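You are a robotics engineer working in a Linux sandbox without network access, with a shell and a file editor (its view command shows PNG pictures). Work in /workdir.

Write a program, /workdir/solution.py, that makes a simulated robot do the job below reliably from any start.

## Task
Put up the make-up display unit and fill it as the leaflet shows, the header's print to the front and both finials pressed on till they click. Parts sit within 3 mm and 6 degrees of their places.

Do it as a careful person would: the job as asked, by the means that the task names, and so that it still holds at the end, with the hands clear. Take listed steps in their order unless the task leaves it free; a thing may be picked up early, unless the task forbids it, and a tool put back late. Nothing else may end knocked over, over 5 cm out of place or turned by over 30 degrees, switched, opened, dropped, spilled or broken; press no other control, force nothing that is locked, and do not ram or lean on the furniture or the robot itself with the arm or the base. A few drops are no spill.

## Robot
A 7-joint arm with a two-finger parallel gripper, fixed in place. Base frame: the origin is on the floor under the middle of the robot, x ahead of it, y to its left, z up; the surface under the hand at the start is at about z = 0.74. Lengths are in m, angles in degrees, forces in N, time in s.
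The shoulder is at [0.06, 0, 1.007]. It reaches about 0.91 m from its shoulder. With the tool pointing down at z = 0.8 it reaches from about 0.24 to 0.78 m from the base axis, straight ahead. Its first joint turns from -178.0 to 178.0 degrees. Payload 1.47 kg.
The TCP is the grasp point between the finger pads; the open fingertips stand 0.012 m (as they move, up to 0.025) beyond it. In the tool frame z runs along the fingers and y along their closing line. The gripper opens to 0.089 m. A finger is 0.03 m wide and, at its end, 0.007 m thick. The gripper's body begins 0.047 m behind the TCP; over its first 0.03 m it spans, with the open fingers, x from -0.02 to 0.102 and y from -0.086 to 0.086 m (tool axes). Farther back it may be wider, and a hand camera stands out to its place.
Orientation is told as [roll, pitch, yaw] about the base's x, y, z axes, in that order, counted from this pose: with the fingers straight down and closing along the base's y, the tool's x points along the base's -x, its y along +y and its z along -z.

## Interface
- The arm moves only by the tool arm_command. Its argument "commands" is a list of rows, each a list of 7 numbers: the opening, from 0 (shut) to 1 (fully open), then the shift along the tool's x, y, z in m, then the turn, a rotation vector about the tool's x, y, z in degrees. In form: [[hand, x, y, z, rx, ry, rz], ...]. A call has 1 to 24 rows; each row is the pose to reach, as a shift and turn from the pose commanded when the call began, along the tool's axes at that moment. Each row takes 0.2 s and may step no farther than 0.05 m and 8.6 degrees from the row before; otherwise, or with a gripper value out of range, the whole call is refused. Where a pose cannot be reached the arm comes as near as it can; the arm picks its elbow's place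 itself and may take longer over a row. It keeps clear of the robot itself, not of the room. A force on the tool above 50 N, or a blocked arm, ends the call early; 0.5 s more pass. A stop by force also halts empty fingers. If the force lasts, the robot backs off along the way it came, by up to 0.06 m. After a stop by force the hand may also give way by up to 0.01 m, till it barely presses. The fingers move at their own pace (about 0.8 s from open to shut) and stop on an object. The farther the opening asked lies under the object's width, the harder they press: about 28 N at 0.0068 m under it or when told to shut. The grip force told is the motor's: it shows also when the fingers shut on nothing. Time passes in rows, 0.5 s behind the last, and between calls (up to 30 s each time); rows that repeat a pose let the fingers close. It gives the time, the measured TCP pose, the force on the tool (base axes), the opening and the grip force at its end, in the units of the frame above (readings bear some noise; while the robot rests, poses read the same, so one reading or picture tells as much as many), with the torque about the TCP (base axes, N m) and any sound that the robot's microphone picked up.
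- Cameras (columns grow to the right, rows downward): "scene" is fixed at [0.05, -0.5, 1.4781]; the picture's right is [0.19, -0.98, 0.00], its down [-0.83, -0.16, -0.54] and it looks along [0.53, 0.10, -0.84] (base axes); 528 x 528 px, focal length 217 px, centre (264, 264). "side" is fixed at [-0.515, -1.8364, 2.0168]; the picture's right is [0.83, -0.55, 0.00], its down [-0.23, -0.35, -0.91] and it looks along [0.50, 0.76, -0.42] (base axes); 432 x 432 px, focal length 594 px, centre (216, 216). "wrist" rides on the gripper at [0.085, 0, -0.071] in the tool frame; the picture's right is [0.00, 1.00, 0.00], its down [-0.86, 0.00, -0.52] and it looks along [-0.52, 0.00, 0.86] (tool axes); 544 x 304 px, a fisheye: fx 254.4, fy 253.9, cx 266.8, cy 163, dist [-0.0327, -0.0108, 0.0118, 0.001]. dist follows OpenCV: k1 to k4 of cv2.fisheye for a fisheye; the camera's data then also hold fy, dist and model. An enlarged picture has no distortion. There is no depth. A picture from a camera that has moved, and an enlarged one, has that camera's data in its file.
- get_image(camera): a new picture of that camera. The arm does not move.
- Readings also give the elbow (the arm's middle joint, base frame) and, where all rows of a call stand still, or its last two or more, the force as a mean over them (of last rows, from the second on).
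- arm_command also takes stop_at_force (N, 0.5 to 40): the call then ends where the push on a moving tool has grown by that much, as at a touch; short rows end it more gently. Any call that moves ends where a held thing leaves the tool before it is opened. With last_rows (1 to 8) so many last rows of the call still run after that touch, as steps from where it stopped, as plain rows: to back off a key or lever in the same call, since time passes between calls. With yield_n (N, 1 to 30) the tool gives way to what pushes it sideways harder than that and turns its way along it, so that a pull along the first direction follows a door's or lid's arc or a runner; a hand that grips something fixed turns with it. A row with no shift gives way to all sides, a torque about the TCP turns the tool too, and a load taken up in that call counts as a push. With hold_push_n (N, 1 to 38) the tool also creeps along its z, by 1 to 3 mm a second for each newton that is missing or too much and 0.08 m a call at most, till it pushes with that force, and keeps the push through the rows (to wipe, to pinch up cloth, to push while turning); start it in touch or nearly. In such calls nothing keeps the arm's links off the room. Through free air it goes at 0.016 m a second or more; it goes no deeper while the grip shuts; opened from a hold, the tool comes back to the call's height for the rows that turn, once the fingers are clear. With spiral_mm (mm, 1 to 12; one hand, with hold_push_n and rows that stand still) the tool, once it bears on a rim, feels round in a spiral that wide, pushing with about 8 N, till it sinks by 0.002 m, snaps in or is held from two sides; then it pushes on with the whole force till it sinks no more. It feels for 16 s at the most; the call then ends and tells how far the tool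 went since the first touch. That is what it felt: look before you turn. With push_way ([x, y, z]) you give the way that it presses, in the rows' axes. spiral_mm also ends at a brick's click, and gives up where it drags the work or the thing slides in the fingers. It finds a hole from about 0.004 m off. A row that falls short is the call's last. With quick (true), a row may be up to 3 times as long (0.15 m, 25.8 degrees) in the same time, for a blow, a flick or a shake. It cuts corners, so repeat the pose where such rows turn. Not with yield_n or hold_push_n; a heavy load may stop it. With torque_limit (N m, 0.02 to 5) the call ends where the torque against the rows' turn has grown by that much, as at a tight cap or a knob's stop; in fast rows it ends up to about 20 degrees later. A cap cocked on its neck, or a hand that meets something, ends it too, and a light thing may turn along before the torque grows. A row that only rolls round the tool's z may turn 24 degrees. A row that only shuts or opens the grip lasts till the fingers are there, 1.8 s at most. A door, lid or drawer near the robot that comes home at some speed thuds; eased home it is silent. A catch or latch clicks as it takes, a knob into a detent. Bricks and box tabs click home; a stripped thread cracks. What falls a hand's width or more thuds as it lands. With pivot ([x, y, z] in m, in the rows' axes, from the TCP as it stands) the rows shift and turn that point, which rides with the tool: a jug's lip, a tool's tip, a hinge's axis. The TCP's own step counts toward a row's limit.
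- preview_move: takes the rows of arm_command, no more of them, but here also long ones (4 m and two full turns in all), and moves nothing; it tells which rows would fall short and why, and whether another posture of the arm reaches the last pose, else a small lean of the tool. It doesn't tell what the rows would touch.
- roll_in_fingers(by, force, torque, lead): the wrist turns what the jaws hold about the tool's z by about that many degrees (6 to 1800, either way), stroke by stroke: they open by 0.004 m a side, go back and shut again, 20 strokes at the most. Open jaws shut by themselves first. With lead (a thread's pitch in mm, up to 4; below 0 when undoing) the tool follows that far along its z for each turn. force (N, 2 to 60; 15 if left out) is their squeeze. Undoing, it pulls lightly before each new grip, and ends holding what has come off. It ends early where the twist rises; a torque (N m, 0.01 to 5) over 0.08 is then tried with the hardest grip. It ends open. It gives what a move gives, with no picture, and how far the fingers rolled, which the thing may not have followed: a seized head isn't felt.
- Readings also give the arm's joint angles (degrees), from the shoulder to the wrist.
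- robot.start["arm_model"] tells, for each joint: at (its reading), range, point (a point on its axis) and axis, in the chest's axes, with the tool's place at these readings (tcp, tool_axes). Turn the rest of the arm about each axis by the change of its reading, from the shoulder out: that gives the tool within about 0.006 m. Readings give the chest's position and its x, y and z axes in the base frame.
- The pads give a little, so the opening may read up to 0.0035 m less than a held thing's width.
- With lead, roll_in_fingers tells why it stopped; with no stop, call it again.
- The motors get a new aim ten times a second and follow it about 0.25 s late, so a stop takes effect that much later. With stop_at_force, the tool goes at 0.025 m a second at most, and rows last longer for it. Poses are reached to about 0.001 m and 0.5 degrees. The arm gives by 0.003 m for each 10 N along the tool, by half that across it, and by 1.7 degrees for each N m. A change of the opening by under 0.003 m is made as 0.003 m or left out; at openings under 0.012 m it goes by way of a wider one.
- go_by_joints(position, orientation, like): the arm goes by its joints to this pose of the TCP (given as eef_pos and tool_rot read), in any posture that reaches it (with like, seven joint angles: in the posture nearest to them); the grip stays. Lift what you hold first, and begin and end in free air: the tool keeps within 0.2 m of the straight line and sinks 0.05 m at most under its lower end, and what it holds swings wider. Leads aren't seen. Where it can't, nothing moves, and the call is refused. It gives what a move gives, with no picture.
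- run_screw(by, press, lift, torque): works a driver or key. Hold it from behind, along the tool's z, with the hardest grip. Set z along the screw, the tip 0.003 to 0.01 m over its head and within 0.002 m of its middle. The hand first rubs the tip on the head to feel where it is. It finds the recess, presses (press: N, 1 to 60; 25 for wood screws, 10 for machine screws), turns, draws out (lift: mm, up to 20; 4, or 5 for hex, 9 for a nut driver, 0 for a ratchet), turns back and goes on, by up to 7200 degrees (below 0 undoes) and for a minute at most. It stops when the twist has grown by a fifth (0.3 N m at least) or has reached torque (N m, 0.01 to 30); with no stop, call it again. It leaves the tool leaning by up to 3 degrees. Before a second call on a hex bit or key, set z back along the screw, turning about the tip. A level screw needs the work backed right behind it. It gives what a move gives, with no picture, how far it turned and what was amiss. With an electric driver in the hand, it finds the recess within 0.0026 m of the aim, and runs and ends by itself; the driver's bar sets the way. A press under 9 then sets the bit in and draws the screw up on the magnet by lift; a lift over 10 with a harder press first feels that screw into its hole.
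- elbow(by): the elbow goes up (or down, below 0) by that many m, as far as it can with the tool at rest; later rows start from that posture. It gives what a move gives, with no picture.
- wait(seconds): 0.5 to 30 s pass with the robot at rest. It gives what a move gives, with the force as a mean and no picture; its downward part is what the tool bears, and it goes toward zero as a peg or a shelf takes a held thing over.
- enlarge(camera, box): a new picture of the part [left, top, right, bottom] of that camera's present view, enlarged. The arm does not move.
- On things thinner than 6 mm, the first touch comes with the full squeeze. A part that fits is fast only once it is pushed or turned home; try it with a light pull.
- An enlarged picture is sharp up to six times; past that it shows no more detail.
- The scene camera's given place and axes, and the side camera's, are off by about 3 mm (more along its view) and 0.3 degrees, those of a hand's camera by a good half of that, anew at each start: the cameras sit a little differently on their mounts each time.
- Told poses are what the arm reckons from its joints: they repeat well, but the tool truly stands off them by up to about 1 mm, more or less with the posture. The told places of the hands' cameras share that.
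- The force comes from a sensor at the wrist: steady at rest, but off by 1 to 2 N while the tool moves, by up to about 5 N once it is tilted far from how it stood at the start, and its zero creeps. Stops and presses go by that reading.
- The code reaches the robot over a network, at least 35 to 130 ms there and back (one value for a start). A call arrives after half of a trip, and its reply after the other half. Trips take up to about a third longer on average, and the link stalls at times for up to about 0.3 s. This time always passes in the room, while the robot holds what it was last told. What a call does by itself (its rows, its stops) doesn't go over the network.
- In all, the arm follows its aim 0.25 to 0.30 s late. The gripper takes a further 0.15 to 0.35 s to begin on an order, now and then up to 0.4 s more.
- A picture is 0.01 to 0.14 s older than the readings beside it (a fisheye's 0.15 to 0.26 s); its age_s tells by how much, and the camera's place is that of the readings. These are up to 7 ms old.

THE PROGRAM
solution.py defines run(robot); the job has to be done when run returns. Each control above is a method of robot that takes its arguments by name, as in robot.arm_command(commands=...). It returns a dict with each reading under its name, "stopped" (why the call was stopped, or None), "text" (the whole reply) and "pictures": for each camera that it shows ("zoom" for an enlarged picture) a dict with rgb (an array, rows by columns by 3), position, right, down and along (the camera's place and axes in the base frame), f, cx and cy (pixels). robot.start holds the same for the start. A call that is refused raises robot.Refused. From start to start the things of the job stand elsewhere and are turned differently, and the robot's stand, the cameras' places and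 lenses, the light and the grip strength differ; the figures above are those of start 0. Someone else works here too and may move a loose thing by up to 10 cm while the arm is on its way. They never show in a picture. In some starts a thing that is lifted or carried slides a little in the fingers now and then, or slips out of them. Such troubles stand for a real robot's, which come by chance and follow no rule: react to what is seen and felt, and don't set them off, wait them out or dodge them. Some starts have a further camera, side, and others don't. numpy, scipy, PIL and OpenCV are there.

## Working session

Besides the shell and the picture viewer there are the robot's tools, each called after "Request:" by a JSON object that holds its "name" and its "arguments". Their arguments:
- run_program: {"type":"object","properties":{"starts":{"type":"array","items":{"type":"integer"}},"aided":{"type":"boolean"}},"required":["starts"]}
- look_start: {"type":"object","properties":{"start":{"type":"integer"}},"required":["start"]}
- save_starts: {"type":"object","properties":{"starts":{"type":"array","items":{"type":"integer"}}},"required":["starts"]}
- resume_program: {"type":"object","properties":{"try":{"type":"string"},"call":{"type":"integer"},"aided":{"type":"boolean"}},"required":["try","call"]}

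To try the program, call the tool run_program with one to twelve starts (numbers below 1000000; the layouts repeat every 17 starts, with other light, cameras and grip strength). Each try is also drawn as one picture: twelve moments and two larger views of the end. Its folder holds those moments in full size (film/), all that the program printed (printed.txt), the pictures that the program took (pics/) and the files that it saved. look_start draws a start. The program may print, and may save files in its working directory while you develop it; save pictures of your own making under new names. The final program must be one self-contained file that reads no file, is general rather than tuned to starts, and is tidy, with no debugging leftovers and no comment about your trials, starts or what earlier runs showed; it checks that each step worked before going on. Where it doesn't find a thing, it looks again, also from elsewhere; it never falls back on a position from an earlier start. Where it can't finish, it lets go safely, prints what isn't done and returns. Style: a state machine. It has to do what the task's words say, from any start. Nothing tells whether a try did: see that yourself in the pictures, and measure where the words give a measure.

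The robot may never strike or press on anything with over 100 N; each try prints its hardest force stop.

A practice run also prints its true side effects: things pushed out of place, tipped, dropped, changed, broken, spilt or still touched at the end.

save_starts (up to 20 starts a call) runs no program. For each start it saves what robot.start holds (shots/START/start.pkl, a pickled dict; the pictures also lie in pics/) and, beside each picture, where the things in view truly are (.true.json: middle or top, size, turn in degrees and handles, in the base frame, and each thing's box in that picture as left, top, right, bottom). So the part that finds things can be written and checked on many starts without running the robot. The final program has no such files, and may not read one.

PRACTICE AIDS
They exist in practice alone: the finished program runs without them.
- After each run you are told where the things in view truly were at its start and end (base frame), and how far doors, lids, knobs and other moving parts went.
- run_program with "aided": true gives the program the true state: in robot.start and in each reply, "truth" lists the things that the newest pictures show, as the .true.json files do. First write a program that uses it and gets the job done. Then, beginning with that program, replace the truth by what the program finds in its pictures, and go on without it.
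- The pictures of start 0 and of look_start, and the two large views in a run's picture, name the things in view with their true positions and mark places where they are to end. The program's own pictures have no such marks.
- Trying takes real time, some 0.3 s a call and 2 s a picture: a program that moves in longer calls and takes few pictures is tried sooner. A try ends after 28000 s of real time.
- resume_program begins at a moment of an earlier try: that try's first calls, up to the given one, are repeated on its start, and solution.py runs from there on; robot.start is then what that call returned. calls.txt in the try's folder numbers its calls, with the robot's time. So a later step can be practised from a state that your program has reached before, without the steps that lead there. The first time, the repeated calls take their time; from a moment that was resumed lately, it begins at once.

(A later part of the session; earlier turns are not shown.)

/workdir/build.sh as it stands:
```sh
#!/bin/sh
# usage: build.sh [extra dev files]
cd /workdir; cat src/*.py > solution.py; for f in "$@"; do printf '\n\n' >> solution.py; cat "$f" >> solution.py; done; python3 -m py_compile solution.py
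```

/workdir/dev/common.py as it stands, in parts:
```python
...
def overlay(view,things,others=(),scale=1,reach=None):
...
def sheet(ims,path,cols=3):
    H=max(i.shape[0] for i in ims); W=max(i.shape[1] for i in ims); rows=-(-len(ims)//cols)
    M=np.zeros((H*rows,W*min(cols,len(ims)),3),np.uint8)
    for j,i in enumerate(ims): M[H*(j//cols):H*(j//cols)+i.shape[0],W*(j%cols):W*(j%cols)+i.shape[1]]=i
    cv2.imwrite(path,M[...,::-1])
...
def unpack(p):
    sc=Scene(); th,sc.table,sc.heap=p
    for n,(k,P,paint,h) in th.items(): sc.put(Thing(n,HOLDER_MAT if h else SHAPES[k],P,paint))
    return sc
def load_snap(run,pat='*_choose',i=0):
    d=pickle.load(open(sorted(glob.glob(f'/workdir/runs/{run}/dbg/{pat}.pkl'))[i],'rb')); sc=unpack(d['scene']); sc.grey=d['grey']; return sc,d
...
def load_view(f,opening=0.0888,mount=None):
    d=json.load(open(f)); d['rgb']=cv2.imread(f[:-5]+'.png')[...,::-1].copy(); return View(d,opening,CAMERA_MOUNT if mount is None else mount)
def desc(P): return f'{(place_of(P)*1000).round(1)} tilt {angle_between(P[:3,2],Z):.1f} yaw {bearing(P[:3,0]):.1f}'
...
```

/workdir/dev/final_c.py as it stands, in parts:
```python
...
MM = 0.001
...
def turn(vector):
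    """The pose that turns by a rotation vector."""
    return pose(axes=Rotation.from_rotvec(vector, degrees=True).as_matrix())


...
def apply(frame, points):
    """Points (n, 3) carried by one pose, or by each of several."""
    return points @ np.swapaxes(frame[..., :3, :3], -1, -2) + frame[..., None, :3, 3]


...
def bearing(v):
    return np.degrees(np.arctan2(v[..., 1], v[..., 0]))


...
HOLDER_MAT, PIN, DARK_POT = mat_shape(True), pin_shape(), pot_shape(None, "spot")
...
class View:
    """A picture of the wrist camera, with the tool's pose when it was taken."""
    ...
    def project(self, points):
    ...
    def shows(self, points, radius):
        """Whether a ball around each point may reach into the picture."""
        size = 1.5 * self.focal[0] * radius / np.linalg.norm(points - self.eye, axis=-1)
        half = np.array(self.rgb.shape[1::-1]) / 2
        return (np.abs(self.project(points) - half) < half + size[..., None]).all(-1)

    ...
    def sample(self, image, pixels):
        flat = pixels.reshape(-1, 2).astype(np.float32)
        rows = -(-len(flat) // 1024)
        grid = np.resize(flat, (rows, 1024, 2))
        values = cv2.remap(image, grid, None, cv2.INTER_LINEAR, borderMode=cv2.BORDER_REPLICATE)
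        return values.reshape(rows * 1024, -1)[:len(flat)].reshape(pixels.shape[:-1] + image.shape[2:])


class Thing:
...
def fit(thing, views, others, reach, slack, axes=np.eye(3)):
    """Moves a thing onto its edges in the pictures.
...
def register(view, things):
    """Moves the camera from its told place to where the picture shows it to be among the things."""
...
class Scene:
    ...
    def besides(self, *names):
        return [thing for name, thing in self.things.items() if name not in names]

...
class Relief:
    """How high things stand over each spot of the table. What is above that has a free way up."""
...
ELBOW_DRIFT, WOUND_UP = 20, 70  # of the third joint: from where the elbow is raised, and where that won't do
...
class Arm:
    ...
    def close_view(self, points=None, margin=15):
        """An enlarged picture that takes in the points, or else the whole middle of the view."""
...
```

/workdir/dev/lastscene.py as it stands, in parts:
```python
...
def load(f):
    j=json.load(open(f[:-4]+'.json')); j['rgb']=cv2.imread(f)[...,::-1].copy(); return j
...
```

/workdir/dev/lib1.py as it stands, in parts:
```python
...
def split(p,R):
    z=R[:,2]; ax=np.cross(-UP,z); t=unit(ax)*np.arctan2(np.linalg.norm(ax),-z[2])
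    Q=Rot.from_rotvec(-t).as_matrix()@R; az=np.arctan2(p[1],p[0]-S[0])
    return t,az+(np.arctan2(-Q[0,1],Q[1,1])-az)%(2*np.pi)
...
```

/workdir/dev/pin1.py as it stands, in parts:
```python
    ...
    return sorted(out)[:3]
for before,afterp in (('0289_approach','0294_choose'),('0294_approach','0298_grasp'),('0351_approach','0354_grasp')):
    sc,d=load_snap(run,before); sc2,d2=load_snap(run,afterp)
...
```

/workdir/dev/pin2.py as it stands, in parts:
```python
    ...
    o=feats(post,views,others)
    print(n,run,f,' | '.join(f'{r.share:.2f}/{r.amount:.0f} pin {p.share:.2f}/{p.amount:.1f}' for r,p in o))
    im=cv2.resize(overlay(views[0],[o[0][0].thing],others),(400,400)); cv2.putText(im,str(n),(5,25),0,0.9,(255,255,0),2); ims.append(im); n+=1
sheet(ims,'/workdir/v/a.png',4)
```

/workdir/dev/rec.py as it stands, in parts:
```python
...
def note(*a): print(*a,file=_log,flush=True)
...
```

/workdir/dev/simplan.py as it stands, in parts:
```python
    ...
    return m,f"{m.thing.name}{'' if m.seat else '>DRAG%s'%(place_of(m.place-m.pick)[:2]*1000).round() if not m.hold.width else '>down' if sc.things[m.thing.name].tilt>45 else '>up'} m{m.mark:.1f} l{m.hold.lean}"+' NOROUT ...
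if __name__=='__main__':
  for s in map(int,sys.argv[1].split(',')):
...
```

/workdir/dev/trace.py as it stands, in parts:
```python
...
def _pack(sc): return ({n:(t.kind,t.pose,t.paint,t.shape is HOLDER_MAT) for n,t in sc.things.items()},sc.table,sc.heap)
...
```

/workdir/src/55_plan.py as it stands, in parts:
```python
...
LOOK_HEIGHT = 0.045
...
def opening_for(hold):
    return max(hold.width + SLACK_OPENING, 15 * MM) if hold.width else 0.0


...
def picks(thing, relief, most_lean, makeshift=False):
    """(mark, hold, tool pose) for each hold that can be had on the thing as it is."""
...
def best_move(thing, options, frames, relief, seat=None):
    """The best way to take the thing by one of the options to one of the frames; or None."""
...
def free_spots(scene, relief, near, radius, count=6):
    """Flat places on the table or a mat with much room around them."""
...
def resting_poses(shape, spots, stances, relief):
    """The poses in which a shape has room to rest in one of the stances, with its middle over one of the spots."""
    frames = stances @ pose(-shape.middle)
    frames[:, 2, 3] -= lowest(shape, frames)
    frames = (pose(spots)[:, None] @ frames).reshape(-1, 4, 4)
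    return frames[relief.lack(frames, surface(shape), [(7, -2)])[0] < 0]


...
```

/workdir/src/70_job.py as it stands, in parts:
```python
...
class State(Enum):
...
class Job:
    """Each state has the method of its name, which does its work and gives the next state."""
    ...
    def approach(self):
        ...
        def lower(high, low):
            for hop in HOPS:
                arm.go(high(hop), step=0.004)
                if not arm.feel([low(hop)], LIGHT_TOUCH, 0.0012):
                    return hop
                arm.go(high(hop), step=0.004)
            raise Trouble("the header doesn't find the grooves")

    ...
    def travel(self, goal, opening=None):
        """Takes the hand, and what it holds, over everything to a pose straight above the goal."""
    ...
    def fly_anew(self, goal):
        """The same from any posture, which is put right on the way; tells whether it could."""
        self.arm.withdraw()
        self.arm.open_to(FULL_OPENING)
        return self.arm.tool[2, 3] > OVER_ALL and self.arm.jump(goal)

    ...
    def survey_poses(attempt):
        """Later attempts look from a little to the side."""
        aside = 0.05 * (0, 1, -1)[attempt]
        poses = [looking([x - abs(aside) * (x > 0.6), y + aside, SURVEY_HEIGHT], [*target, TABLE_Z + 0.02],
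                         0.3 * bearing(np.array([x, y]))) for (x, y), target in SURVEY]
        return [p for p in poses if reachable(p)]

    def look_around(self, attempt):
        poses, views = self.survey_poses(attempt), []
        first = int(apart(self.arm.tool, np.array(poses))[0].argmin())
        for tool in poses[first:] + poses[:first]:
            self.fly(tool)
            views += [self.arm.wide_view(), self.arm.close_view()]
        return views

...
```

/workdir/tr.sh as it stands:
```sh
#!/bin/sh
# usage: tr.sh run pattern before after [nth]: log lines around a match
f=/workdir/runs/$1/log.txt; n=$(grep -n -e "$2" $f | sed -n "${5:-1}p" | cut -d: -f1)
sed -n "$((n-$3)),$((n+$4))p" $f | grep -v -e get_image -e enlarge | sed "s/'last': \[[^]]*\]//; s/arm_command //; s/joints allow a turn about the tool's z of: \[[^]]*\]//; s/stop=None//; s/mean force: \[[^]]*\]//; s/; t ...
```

```bash
cd /workdir; cat > dev/pin3.py <<'EOF'
exec(open('/workdir/dev/common.py').read())
for rd in sorted(glob.glob('/workdir/runs/0[1-9]*')):
    seen=set()
    for f in sorted(glob.glob(rd+'/dbg/*_choose.pkl')):
        d=pickle.load(open(f,'rb'))
        for n,t in d['scene'][0].items():
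            if t[0]=='post' and t[1][2,2]<0.95:
                k=(n,tuple((t[1][:3,3]*100).round()))
                if k not in seen: seen.add(k); print(os.path.basename(rd),os.path.basename(f),n,desc(t[1]))
EOF
python3 dev/pin3.py; grep -l post runs/05[789]*/printed.txt runs/060*/printed.txt | xargs grep -H post; cat dev/inject.py
```

```text
020_start4 0543_choose.pkl left post [ 393.2 -683.6  753.9] tilt 83.5 yaw 91.6
020_start4 0622_choose.pkl left post [ 458.9 -681.6  755.4] tilt 90.6 yaw -90.0
023_start29 0648_choose.pkl right post [ 511.1 -496.7  778.9] tilt 102.0 yaw -91.1
023_start29 0667_choose.pkl right post [ 404.  -464.   759.3] tilt 90.7 yaw 60.0
023_start32 0930_choose.pkl right post [ 551.9 -162.8  746.3] tilt 26.8 yaw -100.0
023_start40 0768_choose.pkl right post [ 664.5 -339.9  757. ] tilt 90.0 yaw 3.0
024_start40 0769_choose.pkl right post [ 664.5 -339.9  757. ] tilt 90.0 yaw 3.0
024_start40 0811_choose.pkl right post [ 598.6 -337.1  760.5] tilt 91.5 yaw -35.3
024_start40 0908_choose.pkl right post [ 575.8 -317.4  759.6] tilt 90.0 yaw -57.0
024_start40 1015_choose.pkl right post [712.4 -41.8 919.3] tilt 177.9 yaw -179.1
025_start40 0769_choose.pkl right post [ 664.5 -339.9  757. ] tilt 90.0 yaw 3.0
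025_start40 0772_choose.pkl right post [ 672.  -474.3  757.3] tilt 90.6 yaw 2.8
025_start40 0814_choose.pkl right post [ 544.1 -463.4  757. ] tilt 90.0 yaw -12.3
028_start27 0540_choose.pkl right post [ 384.5 -617.2  768.9] tilt 96.3 yaw 76.7
028_start27 0543_choose.pkl right post [ 521.8 -630.6  753.1] tilt 79.4 yaw 92.1
028_start27 0577_choose.pkl right post [ 509.9 -615.   774.1] tilt 90.0 yaw 89.9
028_start27 0580_choose.pkl right post [ 382.7 -619.5  775.9] tilt 90.5 yaw 89.9
029_start45 0601_choose.pkl left post [679.9 -38.3 754.2] tilt 89.8 yaw -153.1
031_start110 0572_choose.pkl left post [ 658.1 -187.4  775. ] tilt 90.0 yaw -131.8
031_start110 0608_choose.pkl left post [ 527.6 -317.8  758.1] tilt 90.0 yaw 155.1
031_start111 0626_choose.pkl right post [708.1  -0.2 748.7] tilt 60.2 yaw 99.1
031_start112 0300_choose.pkl right post [ 639.3 -182.6  886.7] tilt 164.9 yaw -93.6
031_start114 1294_choose.pkl right post [ 516.5 -303.9  773. ] tilt 90.0 yaw 5.9
031_start114 1353_choose.pkl right post [ 518.2 -308.5  773. ] tilt 90.0 yaw 6.0
031_start114 1370_choose.pkl right post [ 365.9 -408.5  757.7] tilt 90.8 yaw -45.6
061_start510011 0085_choose.pkl right post [ 516.3 -230.5  775.7] tilt 90.3 yaw 140.1
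061_start510011 0294_choose.pkl right post [516.6 -95.5 775.3] tilt 89.9 yaw 176.1
061_start510011 0351_choose.pkl right post [514.4 -96.3 776. ] tilt 90.2 yaw 13.5
061_start510011 0400_choose.pkl right post [ 436.  -241.8  759. ] tilt 90.0 yaw 164.1
runs/060_start510011/printed.txt:Not in place: right post, header, left finial, right finial
# practice only: lets go of some things on the way
import random as _random
_rng=_random.Random(); _dropped=set(); _DROP=dict(lipstick=.2,pot=.2,bottle=.25,finial=.0,post=.25,rail=.3,header=.0)
_travel=Job.travel
def travel(self,goal,opening=None):
    arm=self.arm
    if arm.grip is None or self.move.thing.name in _dropped: return _travel(self,goal,opening)
    _dropped.add(self.move.thing.name)
    if _rng.random()>_DROP[self.move.thing.kind]: return _travel(self,goal,opening)
    go=arm.go
    def dropgo(*stops,rest=0,step=ROW_STEP):
        if not rest: return go(*stops,rest=rest,step=step)
        f=_rng.random()*0.75; k=max(1,int(f*len(stops))); go(*stops[:k]); arm.opening=min(arm.width+0.012,0.088)
        note(f'@@ DROP {self.move.thing.name} at {f:.2f} {_desc(self.held.pose)}'); arm.rows([arm.tool]*3); arm.open_to(0); raise Trouble('(practice drop) '+self.move.thing.name)
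    arm.go=dropgo
    try: _travel(self,goal,opening)
    finally: del arm.go
Job.travel=travel
MOST_TROUBLES=40
```

```bash
cd /workdir; cat > dev/collect_posts.py <<'EOF'
import random as _random
_rng=_random.Random()
def by_its_pin(post,views,others): return post
def end_for_end(t): return t
def _until(job,state,stop):
    while state not in stop: state=getattr(job,state.name.lower())()
    return state
def _run(robot):
    job=Job(robot); _until(job,State.START,(State.CHOOSE,)); sc=job.scene; arm=job.arm; data=[]
    for rnd in range(3):
        for name in ('left post','right post'):
          try:
            t=sc.things[name]; relief=Relief(sc,name); shape=t.shape; options=picks(t,relief,180,False)
            spots=list(free_spots(sc,relief,t.middle,shape.radius,10)); _rng.shuffle(spots)
            b=sc.things['base'].pose
            if (rnd,name) in ((1,'left post'),(2,'right post')): spots=[apply(b,np.array([[_rng.uniform(-.03,.03),y,z]]))[0] for y,z in [(0.02,0.024) if rnd==1 else (-0.035,0.024)]]+spots
            move=None
            for spot in spots:
                angs=[bearing(b[:3,0])+90,bearing(b[:3,0])-90]+[_rng.uniform(0,360) for _ in range(5)]
                if spot[2]<0.755: _rng.shuffle(angs)
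                spins=_rng.choice([(0,180),(90,270)])
                for a in angs:
                    st=turn(a*Z)@turn(90*X)@turn(np.outer(spins,Z))
                    move=best_move(t,options,resting_poses(shape,spot[None],st,relief),relief)
                    if move: break
                if move: break
            if not move: note('no move'); continue
            job.move=move; _until(job,State.APPROACH,(State.CHOOSE,)); t=sc.things[name]
            if t.tilt<45: continue
            opts=sorted(picks(t,Relief(sc,name),90,True),key=lambda o:-o[0]); opts=opts[:max(12,len(opts)//2)]
            for mark,hold,pick in _rng.sample(opts,min(5,len(opts))):
                if arm.drift>WOUND_UP: job.fly_anew(job.survey_poses(0)[2])
                job.travel(approach(pick,LOOK_HEIGHT),opening_for(hold)); v=arm.close_view(t.corners,25)
                data.append(dict(name=name,pics=[v.picture],width=arm.width,mount=arm.mount,scene=_pack(sc),grey=sc.grey))
          except Trouble as e:
            print('trouble',e); _until(job,State.RECOVER,(State.CHOOSE,))
        views=job.look_around(0)
        for name in ('left post','right post'):
            if name in sc.things and sc.things[name].tilt>45:
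                t=sc.things[name]
                data.append(dict(name=name,pics=[v.picture for v in views if v.fisheye is None and v.shows(t.middle,t.shape.radius)],width=arm.width,mount=arm.mount,scene=_pack(sc),grey=sc.grey))
        _pickle.dump(data,open('posts.pk','wb'))
    print(len(data))
EOF
./build.sh dev/rec.py dev/trace.py dev/collect_posts.py
```

```text
(no output)
```

Request:
{"name": "run_program", "arguments": {"starts": [1020,1023,1027,1031]}}

```text
start 1020: the program ran to its end; ended at 490 s after 355 calls; force stops 0; side effects: none; picture: runs/062_start1020/film.png
truly, at the start (base frame, m): tester unit base middle [0.548, -0.119, 0.763], turned -90.0 degrees; lipstick rail middle [0.617, 0.318, 0.764], turned 66.0 degrees; beige tester lipstick middle [0.444, 0.26, 0.785], turned 124.0 degrees; pink tester lipstick middle [0.585, 0.185, 0.785], turned 177.0 degrees; orange tester lipstick middle [0.518, 0.307, 0.785], turned -139.0 degrees; red tester lipstick middle [0.539, 0.21, 0.785], turned -128.0 degrees; purple tester lipstick middle [0.462, 0.144, 0.785], turned 50.0 degrees; brown tester lipstick middle [0.592, 0.112, 0.785], turned 152.0 degrees; pink shadow pot middle [0.425, -0.375, 0.757], turned 96.0 degrees; gold shadow pot middle [0.483, -0.292, 0.76], turned 172.0 degrees; teal shadow pot middle [0.396, -0.493, 0.752], turned -161.0 degrees; purple shadow pot middle [0.487, -0.38, 0.76], turned -89.0 degrees; light foundation bottle middle [0.613, -0.452, 0.792], turned 150.0 degrees; dark foundation bottle middle [0.54, -0.398, 0.792], turned 50.0 degrees; grooved post middle [0.576, -0.313, 0.818], turned -89.0 degrees; grooved post middle [0.578, -0.513, 0.818], turned -89.0 degrees
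truly, at the end (base frame, m): tester unit base middle [0.548, -0.119, 0.763], turned -90.0 degrees; lipstick rail middle [0.617, 0.318, 0.764], turned 66.0 degrees; beige tester lipstick middle [0.444, 0.26, 0.785], turned 124.0 degrees; pink tester lipstick middle [0.585, 0.185, 0.785], turned 177.0 degrees; orange tester lipstick middle [0.518, 0.307, 0.785], turned -139.0 degrees; red tester lipstick middle [0.539, 0.21, 0.785], turned -128.0 degrees; purple tester lipstick middle [0.462, 0.144, 0.785], turned 50.0 degrees; brown tester lipstick middle [0.592, 0.112, 0.785], turned 152.0 degrees; pink shadow pot middle [0.425, -0.375, 0.757], turned 96.0 degrees; gold shadow pot middle [0.483, -0.292, 0.76], turned 172.0 degrees; teal shadow pot middle [0.396, -0.493, 0.752], turned -161.0 degrees; purple shadow pot middle [0.487, -0.38, 0.76], turned -89.0 degrees; light foundation bottle middle [0.613, -0.452, 0.792], turned 150.0 degrees; dark foundation bottle middle [0.54, -0.398, 0.792], turned 50.0 degrees; grooved post middle [0.381, 0.382, 0.749], turned -1.0 degrees; grooved post middle [0.706, 0.02, 0.751], turned 66.0 degrees
36

start 1023: the program ran to its end; ended at 444 s after 339 calls; force stops 0; side effects: none; picture: runs/062_start1023/film.png
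truly, at the start (base frame, m): tester unit base middle [0.669, -0.029, 0.763], turned -90.0 degrees; lipstick rail middle [0.527, 0.272, 0.764], turned -145.0 degrees; beige tester lipstick middle [0.609, 0.402, 0.785], turned 71.0 degrees; pink tester lipstick middle [0.657, 0.328, 0.785], turned -141.0 degrees; orange tester lipstick middle [0.659, 0.171, 0.785], turned 6.0 degrees; red tester lipstick middle [0.458, 0.417, 0.749], turned -99.0 degrees; purple tester lipstick middle [0.686, 0.28, 0.785], turned 82.0 degrees; brown tester lipstick middle [0.696, 0.396, 0.785], turned 62.0 degrees; pink shadow pot middle [0.643, -0.295, 0.76], turned 9.0 degrees; gold shadow pot middle [0.519, -0.202, 0.76], turned 120.0 degrees; teal shadow pot middle [0.508, -0.392, 0.758], turned -90.0 degrees; purple shadow pot middle [0.567, -0.276, 0.76], turned -90.0 degrees; light foundation bottle middle [0.619, -0.353, 0.792], turned -35.0 degrees; dark foundation bottle middle [0.589, -0.223, 0.792], turned 116.0 degrees; grooved post middle [0.657, -0.21, 0.818], turned -90.0 degrees; grooved post middle [0.657, -0.41, 0.818], turned -90.0 degrees
truly, at the end (base frame, m): tester unit base middle [0.669, -0.029, 0.763], turned -90.0 degrees; lipstick rail middle [0.527, 0.272, 0.764], turned -145.0 degrees; beige tester lipstick middle [0.609, 0.402, 0.785], turned 71.0 degrees; pink tester lipstick middle [0.657, 0.328, 0.785], turned -141.0 degrees; orange tester lipstick middle [0.659, 0.171, 0.785], turned 6.0 degrees; red tester lipstick middle [0.458, 0.417, 0.749], turned -99.0 degrees; purple tester lipstick middle [0.686, 0.28, 0.785], turned 82.0 degrees; brown tester lipstick middle [0.696, 0.396, 0.785], turned 62.0 degrees; pink shadow pot middle [0.643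, -0.295, 0.76], turned 9.0 degrees; gold shadow pot middle [0.519, -0.202, 0.76], turned 120.0 degrees; teal shadow pot middle [0.508, -0.392, 0.758], turned -90.0 degrees; purple shadow pot middle [0.567, -0.276, 0.76], turned -90.0 degrees; light foundation bottle middle [0.619, -0.353, 0.792], turned -35.0 degrees; dark foundation bottle middle [0.589, -0.223, 0.792], turned 116.0 degrees; grooved post middle [0.489, 0.145, 0.751], turned -44.0 degrees; grooved post middle [0.599, 0.226, 0.759], turned -3.0 degrees
36

start 1027: the program ran to its end; ended at 495 s after 358 calls; force stops 0; side effects: none; picture: runs/062_start1027/film.png
truly, at the start (base frame, m): tester unit base middle [0.582, 0.03, 0.763], turned -90.0 degrees; lipstick rail middle [0.522, 0.35, 0.764], turned -92.0 degrees; beige tester lipstick middle [0.644, 0.469, 0.777], turned -180.0 degrees; pink tester lipstick middle [0.435, 0.379, 0.749], turned -25.0 degrees; orange tester lipstick middle [0.696, 0.438, 0.785], turned -139.0 degrees; red tester lipstick middle [0.455, 0.292, 0.777], turned -89.0 degrees; purple tester lipstick middle [0.566, 0.217, 0.785], turned -86.0 degrees; brown tester lipstick middle [0.637, 0.376, 0.785], turned 16.0 degrees; pink shadow pot middle [0.479, -0.247, 0.76], turned -176.0 degrees; gold shadow pot middle [0.457, -0.146, 0.758], turned 39.0 degrees; teal shadow pot middle [0.517, -0.362, 0.76], turned -90.0 degrees; purple shadow pot middle [0.608, -0.221, 0.76], turned -110.0 degrees; light foundation bottle middle [0.548, -0.28, 0.792], turned -116.0 degrees; dark foundation bottle middle [0.412, -0.311, 0.754], turned -90.0 degrees; grooved post middle [0.607, -0.16, 0.818], turned -90.0 degrees; grooved post middle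 [0.607, -0.36, 0.818], turned -90.0 degrees
truly, at the end (base frame, m): tester unit base middle [0.582, 0.03, 0.763], turned -90.0 degrees; lipstick rail middle [0.522, 0.35, 0.764], turned -92.0 degrees; beige tester lipstick middle [0.644, 0.469, 0.777], turned -180.0 degrees; pink tester lipstick middle [0.435, 0.379, 0.749], turned -25.0 degrees; orange tester lipstick middle [0.696, 0.438, 0.785], turned -139.0 degrees; red tester lipstick middle [0.455, 0.292, 0.777], turned -89.0 degrees; purple tester lipstick middle [0.566, 0.217, 0.785], turned -86.0 degrees; brown tester lipstick middle [0.637, 0.376, 0.785], turned 16.0 degrees; pink shadow pot middle [0.479, -0.247, 0.76], turned -176.0 degrees; gold shadow pot middle [0.457, -0.146, 0.758], turned 39.0 degrees; teal shadow pot middle [0.517, -0.362, 0.76], turned -90.0 degrees; purple shadow pot middle [0.608, -0.22, 0.76], turned -110.0 degrees; light foundation bottle middle [0.548, -0.28, 0.792], turned -116.0 degrees; dark foundation bottle middle [0.412, -0.311, 0.754], turned -90.0 degrees; grooved post middle [0.426, -0.07, 0.749], turned -21.0 degrees; grooved post middle [0.425, 0.211, 0.751], turned 101.0 degrees
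trouble the right post didn't meet the ground where it should
31

start 1031: the program ran to its end; ended at 466 s after 357 calls; force stops 0; side effects: none; picture: runs/062_start1031/film.png
truly, at the start (base frame, m): tester unit base middle [0.489, -0.071, 0.763], turned -88.0 degrees; lipstick rail middle [0.378, 0.278, 0.764], turned -96.0 degrees; beige tester lipstick middle [0.431, 0.185, 0.785], turned 70.0 degrees; pink tester lipstick middle [0.61, 0.369, 0.777], turned 99.0 degrees; orange tester lipstick middle [0.551, 0.226, 0.785], turned 91.0 degrees; red tester lipstick middle [0.469, 0.41, 0.749], turned 74.0 degrees; purple tester lipstick middle [0.653, 0.208, 0.749], turned -74.0 degrees; brown tester lipstick middle [0.596, 0.262, 0.785], turned -62.0 degrees; pink shadow pot middle [0.384, -0.454, 0.76], turned 75.0 degrees; gold shadow pot middle [0.418, -0.242, 0.76], turned -179.0 degrees; teal shadow pot middle [0.336, -0.375, 0.752], turned 53.0 degrees; purple shadow pot middle [0.485, -0.397, 0.76], turned -2.0 degrees; light foundation bottle middle [0.314, -0.293, 0.754], turned -90.0 degrees; dark foundation bottle middle [0.478, -0.318, 0.792], turned -74.0 degrees; grooved post middle [0.507, -0.26, 0.818], turned -90.0 degrees; grooved post middle [0.507, -0.46, 0.818], turned -90.0 degrees
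truly, at the end (base frame, m): tester unit base middle [0.489, -0.071, 0.763], turned -88.0 degrees; lipstick rail middle [0.378, 0.278, 0.764], turned -96.0 degrees; beige tester lipstick middle [0.431, 0.185, 0.785], turned 70.0 degrees; pink tester lipstick middle [0.61, 0.369, 0.777], turned 99.0 degrees; orange tester lipstick middle [0.551, 0.226, 0.785], turned 91.0 degrees; red tester lipstick middle [0.469, 0.41, 0.749], turned 74.0 degrees; purple tester lipstick middle [0.653, 0.208, 0.749], turned -74.0 degrees; brown tester lipstick middle [0.596, 0.262, 0.785], turned -62.0 degrees; pink shadow pot middle [0.384, -0.454, 0.76], turned 75.0 degrees; gold shadow pot middle [0.418, -0.242, 0.76], turned -179.0 degrees; teal shadow pot middle [0.336, -0.375, 0.752], turned 53.0 degrees; purple shadow pot middle [0.485, -0.397, 0.76], turned -2.0 degrees; light foundation bottle middle [0.314, -0.293, 0.754], turned -90.0 degrees; dark foundation bottle middle [0.478, -0.318, 0.792], turned -74.0 degrees; grooved post middle [0.406, -0.564, 0.749], turned 88.0 degrees; grooved post middle [0.375, 0.456, 0.749], turned 5.0 degrees
trouble the arm didn't get where it should (stopped in row 5: the held thing left the tool; the commanded pose is now the measured one)
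trouble the arm didn't get where it should (it fell short)
25
```

```bash
cd /workdir; cp dev/final_c.py solution.py; cat > dev/pin4.py <<'EOF'
exec(open('/workdir/dev/common.py').read())
def load_cases():
    cases=[]
    for f in sorted(glob.glob('/workdir/runs/062*/posts.pk')):
        for d in pickle.load(open(f,'rb')):
            sc=unpack(d['scene']); sc.grey=d['grey']; vs=[View(p,d['width'],d['mount']) for p in d['pics']]
            if len(vs)>1:
                for v in vs: register(v,sc.besides('leaflet'))
            cases.append((f.split('/')[3],sc.things[d['name']],vs,sc))
    run='061_start510011'
    sc,d=load_snap(run,'0294_choose'); true=end_for_end(sc.things['right post'])
    for n,snap in ((789,'0294_choose'),(793,'0298_grasp'),(850,'0354_grasp')):
        sc,d=load_snap(run,snap); cases.append((run,end_for_end(sc.things['right post']),[load_view(f'/workdir/runs/{run}/pics/{n}_zoom.json',d['width'],d['mount'])],sc))
    return cases
if __name__=='__main__':
    ims=[]
    for n,(run,post,views,sc) in enumerate(load_cases()):
        others=sc.besides(post.name); o=[]
        for e in (post,end_for_end(post)):
            r=fit(e,views,others,0.002,(2,)*6); o.append((r,fit(Thing('pin',PIN,r.thing.pose),views,others+[r.thing],MM,(0.3,)*6)))
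        a,b=((p.share-.2)*p.amount for r,p in o)
        print(n,run,len(views),' | '.join(f'{r.share:.2f}/{r.amount:.0f} pin {p.share:.2f}/{p.amount:.1f}' for r,p in o),f'margin {a-b:.1f}')
        if n%4==0:
            im=cv2.resize(overlay(views[0],[o[0][0].thing],others),(300,300)); cv2.putText(im,str(n),(5,25),0,0.9,(255,255,0),2); ims.append(im)
    sheet(ims,'/workdir/v/a.png',6)
EOF
python3 dev/pin4.py | awk '{print $1,$3,$4,$6,$8,$10,$12}' | column -c 200; ./tr.sh 062_start1027 "didn't meet" 12 3;  ./tr.sh 062_start1031 "left the tool" 12 3;
```

```text
== carry after #81 right post
#82 {'n': 4, } -> t139.0 p[0.6067, -0.182, 0.8853] r[0.5, -59.9, 89.4] F[0.0, 0.0, -0.8] w0.0181 q[-30, 56, -14, 59, 55, 110, 45]
#83 {'n': 1, } -> t139.8 p[0.6063, -0.1813, 0.9] r[0.5, -59.9, 89.4] F[0.1, -0.1, -0.9] w0.0181 q[-30, 55, -14, 59, 55, 110, 46]
#84 {'n': 22, } -> t144.9 p[0.4333, 0.1533, 0.8884] r[-4.7, 30.9, -99.0] F[-0.2, 0.2, -0.5] w0.0181 q[3, -8, 6, 143, 44, 49, -105]
#85 {'n': 3, } -> t146.1 p[0.4248, 0.1681, 0.8858] r[0.0, 30.3, -90.1] F[0.0, 0.2, -0.6] w0.0181 q[5, -9, 8, 145, 45, 46, -110]
== set_down after #86 right post
   held foot shift [20.37 -0.26  4.73] turn [-0.1   6.62  0.05] share 0.80/0.80/82 ok=True
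#88 {'n': 1, } -> t148.0 p[0.4258, 0.1513, 0.8858] r[-0.3, 23.2, -90.2] F[0.0, 0.1, -0.5] w0.0181 q[3, -10, 9, 144, 35, 46, -102]
#89 {'stop_at_force': 6.0, 'n': 20, } -> t152.6 p[0.4249, 0.1509, 0.7906] r[0.3, 23.4, -89.9] F[0.0, 0.2, -0.4] w0.0181 q[5, 5, 10, 147, 47, 30, -116]
#90 {'stop_at_force': 3.0, 'n': 8, } -> t154.3 p[0.4259, 0.1516, 0.7876] r[0.1, 23.6, -90.0] F[-0.2, 0.1, 0.9] w0.0181 q[5, 6, 10, 146, 48, 30, -117] stop=stopped in row 6: the force on the tool chang
!! TROUBLE the right post didn't meet the ground where it should
== recover after #90 right post
#91 {'n': 1, } -> t155.1 p[0.4255, 0.1506, 0.7875] r[0.0, 23.5, -89.9] F[-0.2, 0.2, 0.6] w0.0181 q[5, 6, 10, 147, 48, 30, -117]
== put_back after #91 right post
== approach after #43 left post
#44 {'n': 16, } -> t80.7 p[0.5237, -0.2605, 0.9358] r[0.0, -30.0, 179.4] F[-0.6, -0.2, -0.5] w0.0312 q[-17, 39, -10, 67, -6, 102, -26]
   locate left post [ 506.6 -260.2  747.9] tilt 0.2 yaw -89.5 moved [ 0.5  0.1 -0.2] share 0.79/0.79/138
== grasp after #46 left post
#47 {'n': 1, } -> t82.0 p[0.5261, -0.2596, 0.9261] r[0.0, -30.0, -179.5] F[-0.3, -0.3, -0.4] w0.0312 q[-17, 40, -10, 68, -7, 100, -26]
#48 {'stop_at_force': 6.0, 'n': 14, } -> t85.4 p[0.5253, -0.2605, 0.863] r[0.0, -30.0, -179.5] F[-0.2, -0.2, -0.6] w0.0312 q[-17, 42, -10, 74, -6, 91, -25]
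#49 {'n': 1, } -> t86.7 p[0.5248, -0.2603, 0.863] r[0.6, -29.8, -179.8] F[0.2, -0.4, -0.4] w0.0218 q[-17, 41, -10, 75, -7, 91, -25]
== carry after #49 left post
#50 {'n': 4, } -> t88.1 p[0.525, -0.2599, 0.8878] r[0.2, -30.3, -179.6] F[0.0, -0.3, -1.5] w0.0218 q[-17, 41, -10, 72, -7, 95, -25]
#51 {'n': 1, } -> t89.1 p[0.5245, -0.2597, 0.9028] r[0.2, -30.4, -179.6] F[-0.1, -0.1, -1.2] w0.0218 q[-17, 40, -10, 71, -7, 97, -26]
#52 {'n': 22, } -> t90.8 p[0.4763, -0.0648, 0.9188] r[12.0, -7.9, 169.2] F[-0.6, 0.1, -0.6] w0.0 q[0, 1, -4, 123, -12, 66, 12] stop=stopped in row 5: the held thing left the tool
!! TROUBLE the arm didn't get where it should (stopped in row 5: the held thing left the tool
== recover after #52 left post
#53 {'n': 1, } -> t91.6 p[0.4765, -0.0646, 0.9189] r[12.0, -7.9, 169.2] F[-0.6, 0.3, -1.0] w0.0 q[0, 1, -4, 123, -12, 66, 12]bash: column: command not found
Exception ignored on flushing sys.stdout:
BrokenPipeError: [Errno 32] Broken pipe
```

View /workdir/v/a.png

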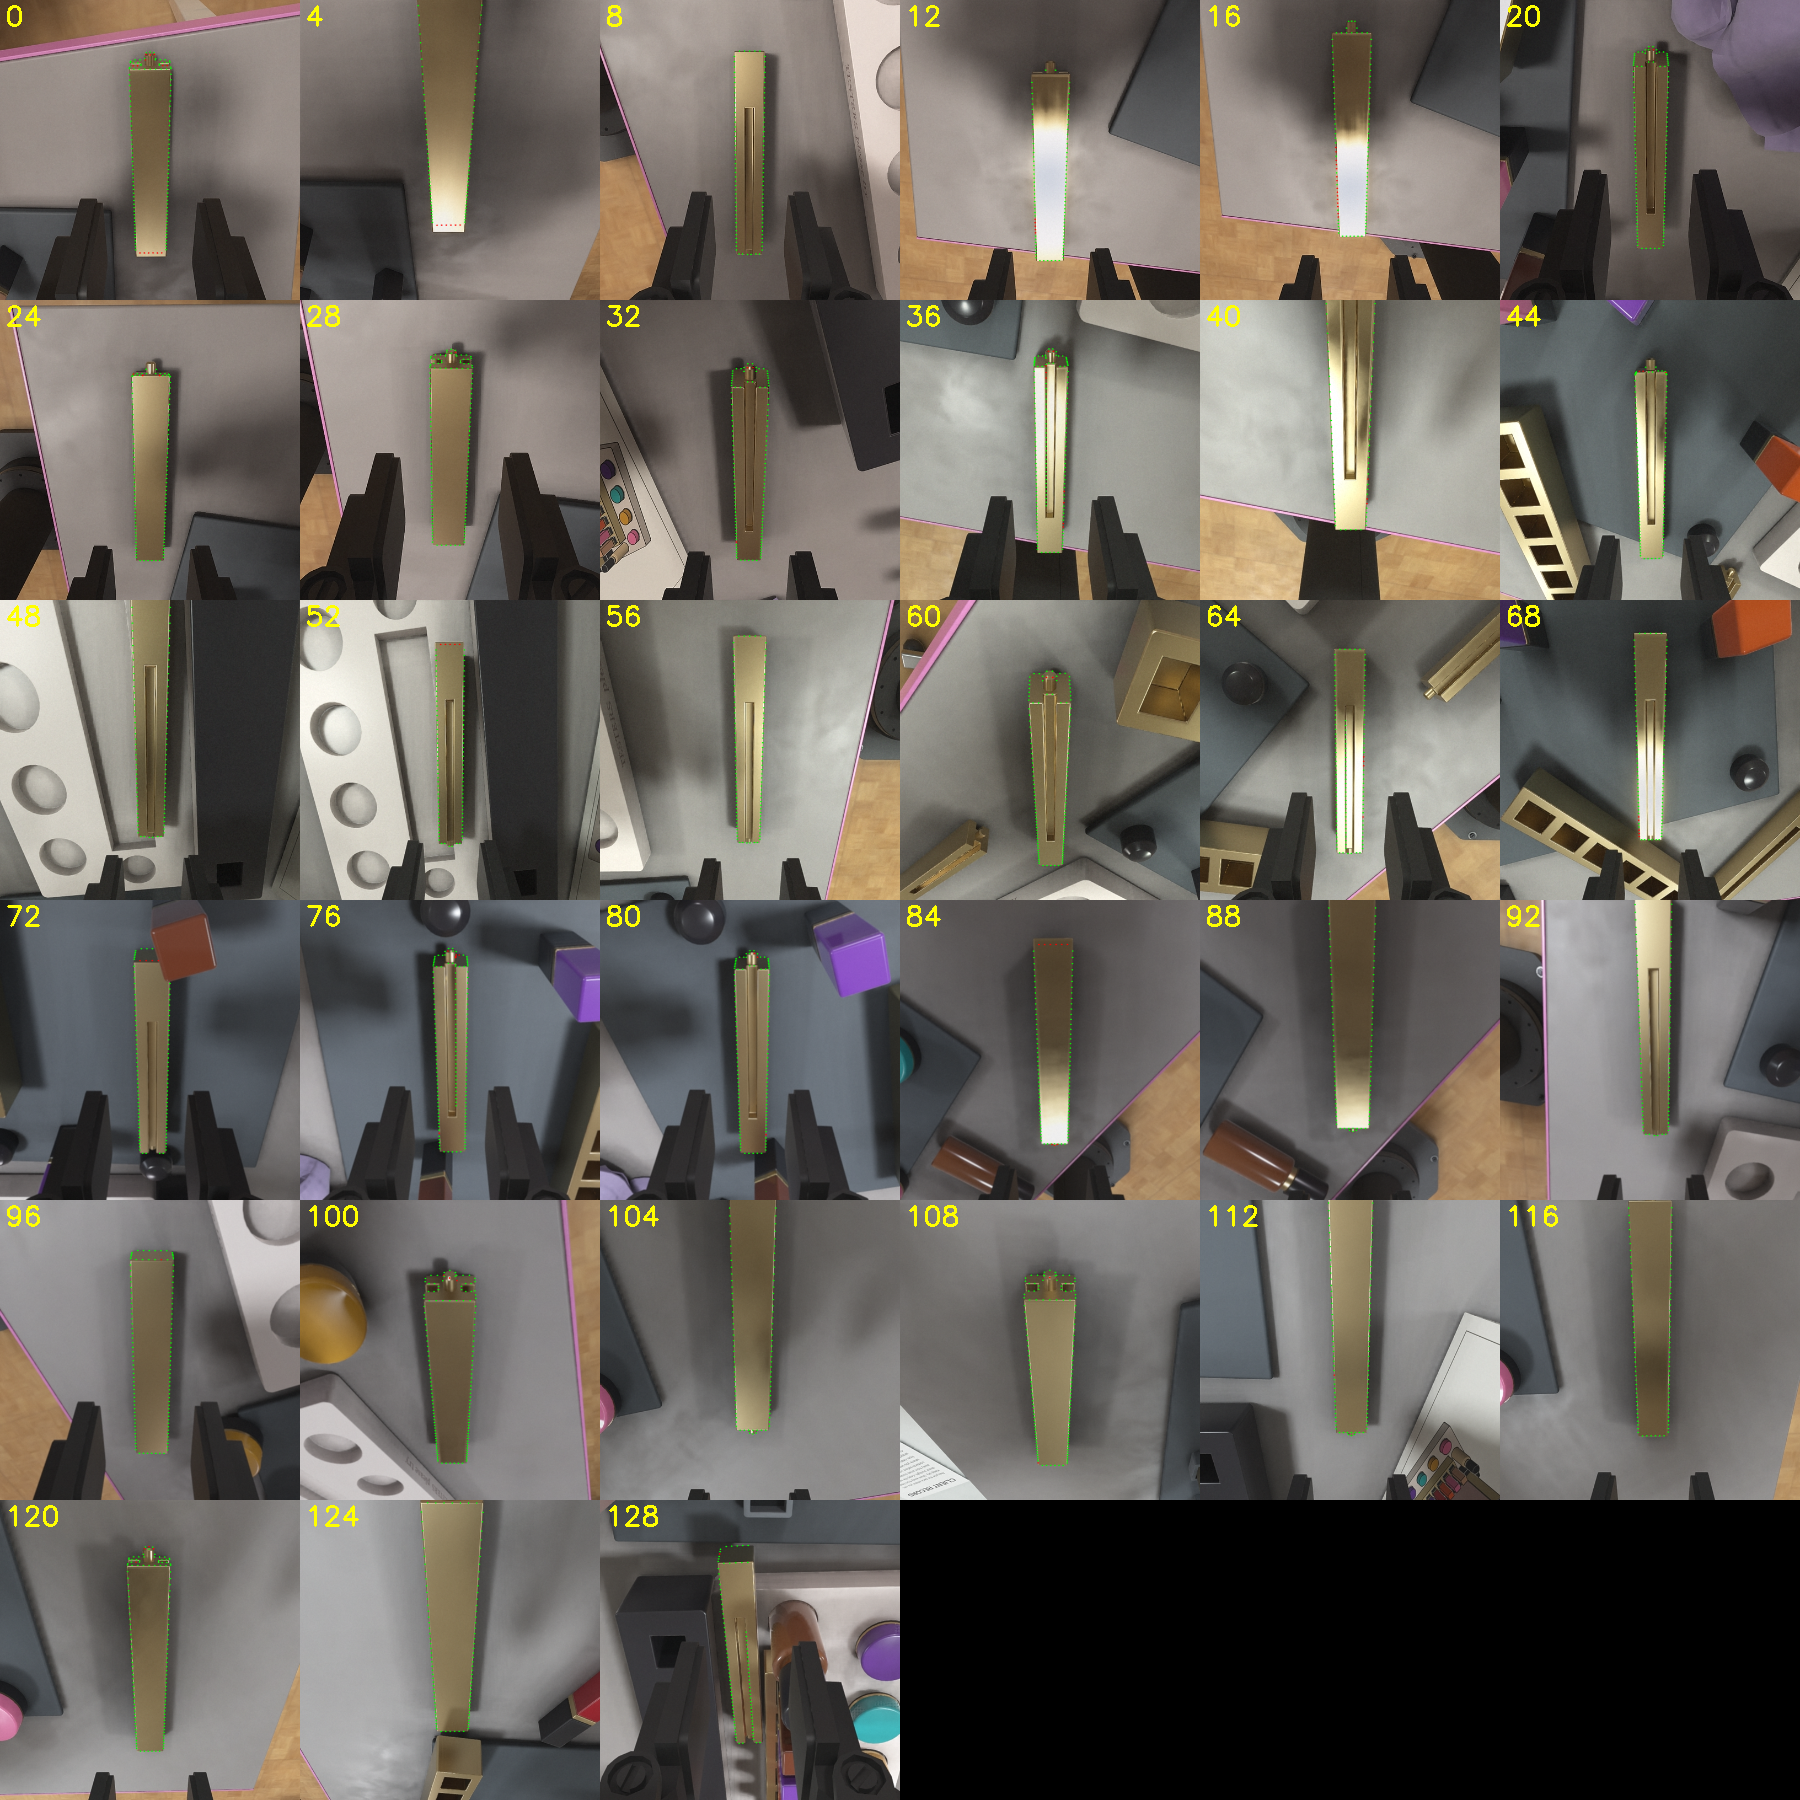

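```bash
cd /workdir; cat > dev/pin5.py <<'EOF'
__name__='x'; exec(open('/workdir/dev/pin4.py').read())
cases=load_cases(); ims=[]
for n in (0,12,16,24,28,36,44,60,76,100,108,120):
    run,post,views,sc=cases[n]; v=views[0]; others=sc.besides(post.name)
    r=fit(post,views,others,0.004,(2,)*6)
    im=overlay(v,[Thing('pin',PIN,r.thing.pose)],others,4); im2=overlay(v,[r.thing],others,4)
    c=(v.project(apply(r.thing.pose,np.array([[0,0,0.136]])))[0]*4).astype(int)
    im=np.where((im2[...,1:2]>250)&(im2[...,:1]<50),np.array([0,100,255],np.uint8),im)
    im=np.pad(im,((200,200),(200,200),(0,0))); ims.append(im[c[1]:c[1]+400,c[0]:c[0]+400])
sheet(ims,'/workdir/v/a.png',4)
EOF
python3 dev/pin5.py; python3 dev/pin4.py > /tmp/p4.txt;  python3 dev/pin5.py; awk '{printf "%s:%s ", $1,$NF}' /tmp/p4.txt
```

```text
0:5.0 1:0.7 2:3.5 3:5.6 4:0.0 5:4.8 6:5.9 7:3.9 8:1.8 9:2.7 10:2.8 11:15.2 12:0.8 13:5.1 14:0.9 15:0.0 16:3.5 17:1.9 18:4.0 19:1.4 20:4.1 21:1.4 22:6.9 23:7.4 24:1.2 25:4.5 26:5.1 27:0.0 28:5.6 29:0.5 30:0.4 31:0.5 32:4.3 33:4.0 34:12.1 35:23.5 36:4.7 37:0.0 38:0.4 39:0.0 40:0.0 41:0.0 42:0.0 43:0.0 44:0.5 45:0.2 46:19.9 47:2.4 48:0.0 49:2.0 50:4.6 51:4.6 52:4.5 53:-0.4 54:4.1 55:3.9 56:0.3 57:1.0 58:17.1 59:13.2 60:5.1 61:1.2 62:3.9 63:0.7 64:2.4 65:1.1 66:5.5 67:1.2 68:0.9 69:3.1 70:6.5 71:12.9 72:1.1 73:1.9 74:1.0 75:1.2 76:3.8 77:19.3 78:22.1 79:1.7 80:4.1 81:3.4 82:0.0 83:1.6 84:2.2 85:1.7 86:1.9 87:1.9 88:1.9 89:12.8 90:-1.2 91:0.0 92:1.3 93:4.3 94:3.9 95:1.9 96:2.1 97:2.1 98:0.0 99:4.2 100:5.1 101:5.0 102:17.5 103:12.2 104:2.1 105:2.2 106:4.2 107:3.3 108:3.9 109:0.0 110:3.0 111:1.7 112:2.5 113:1.7 114:-0.5 115:13.0 116:0.8 117:4.7 118:3.0 119:3.6 120:3.4 121:4.5 122:5.8 123:5.1 124:0.0 125:4.9 126:2.8 127:1.9 128:-1.5 129:-1.2 130:-0.6 
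```

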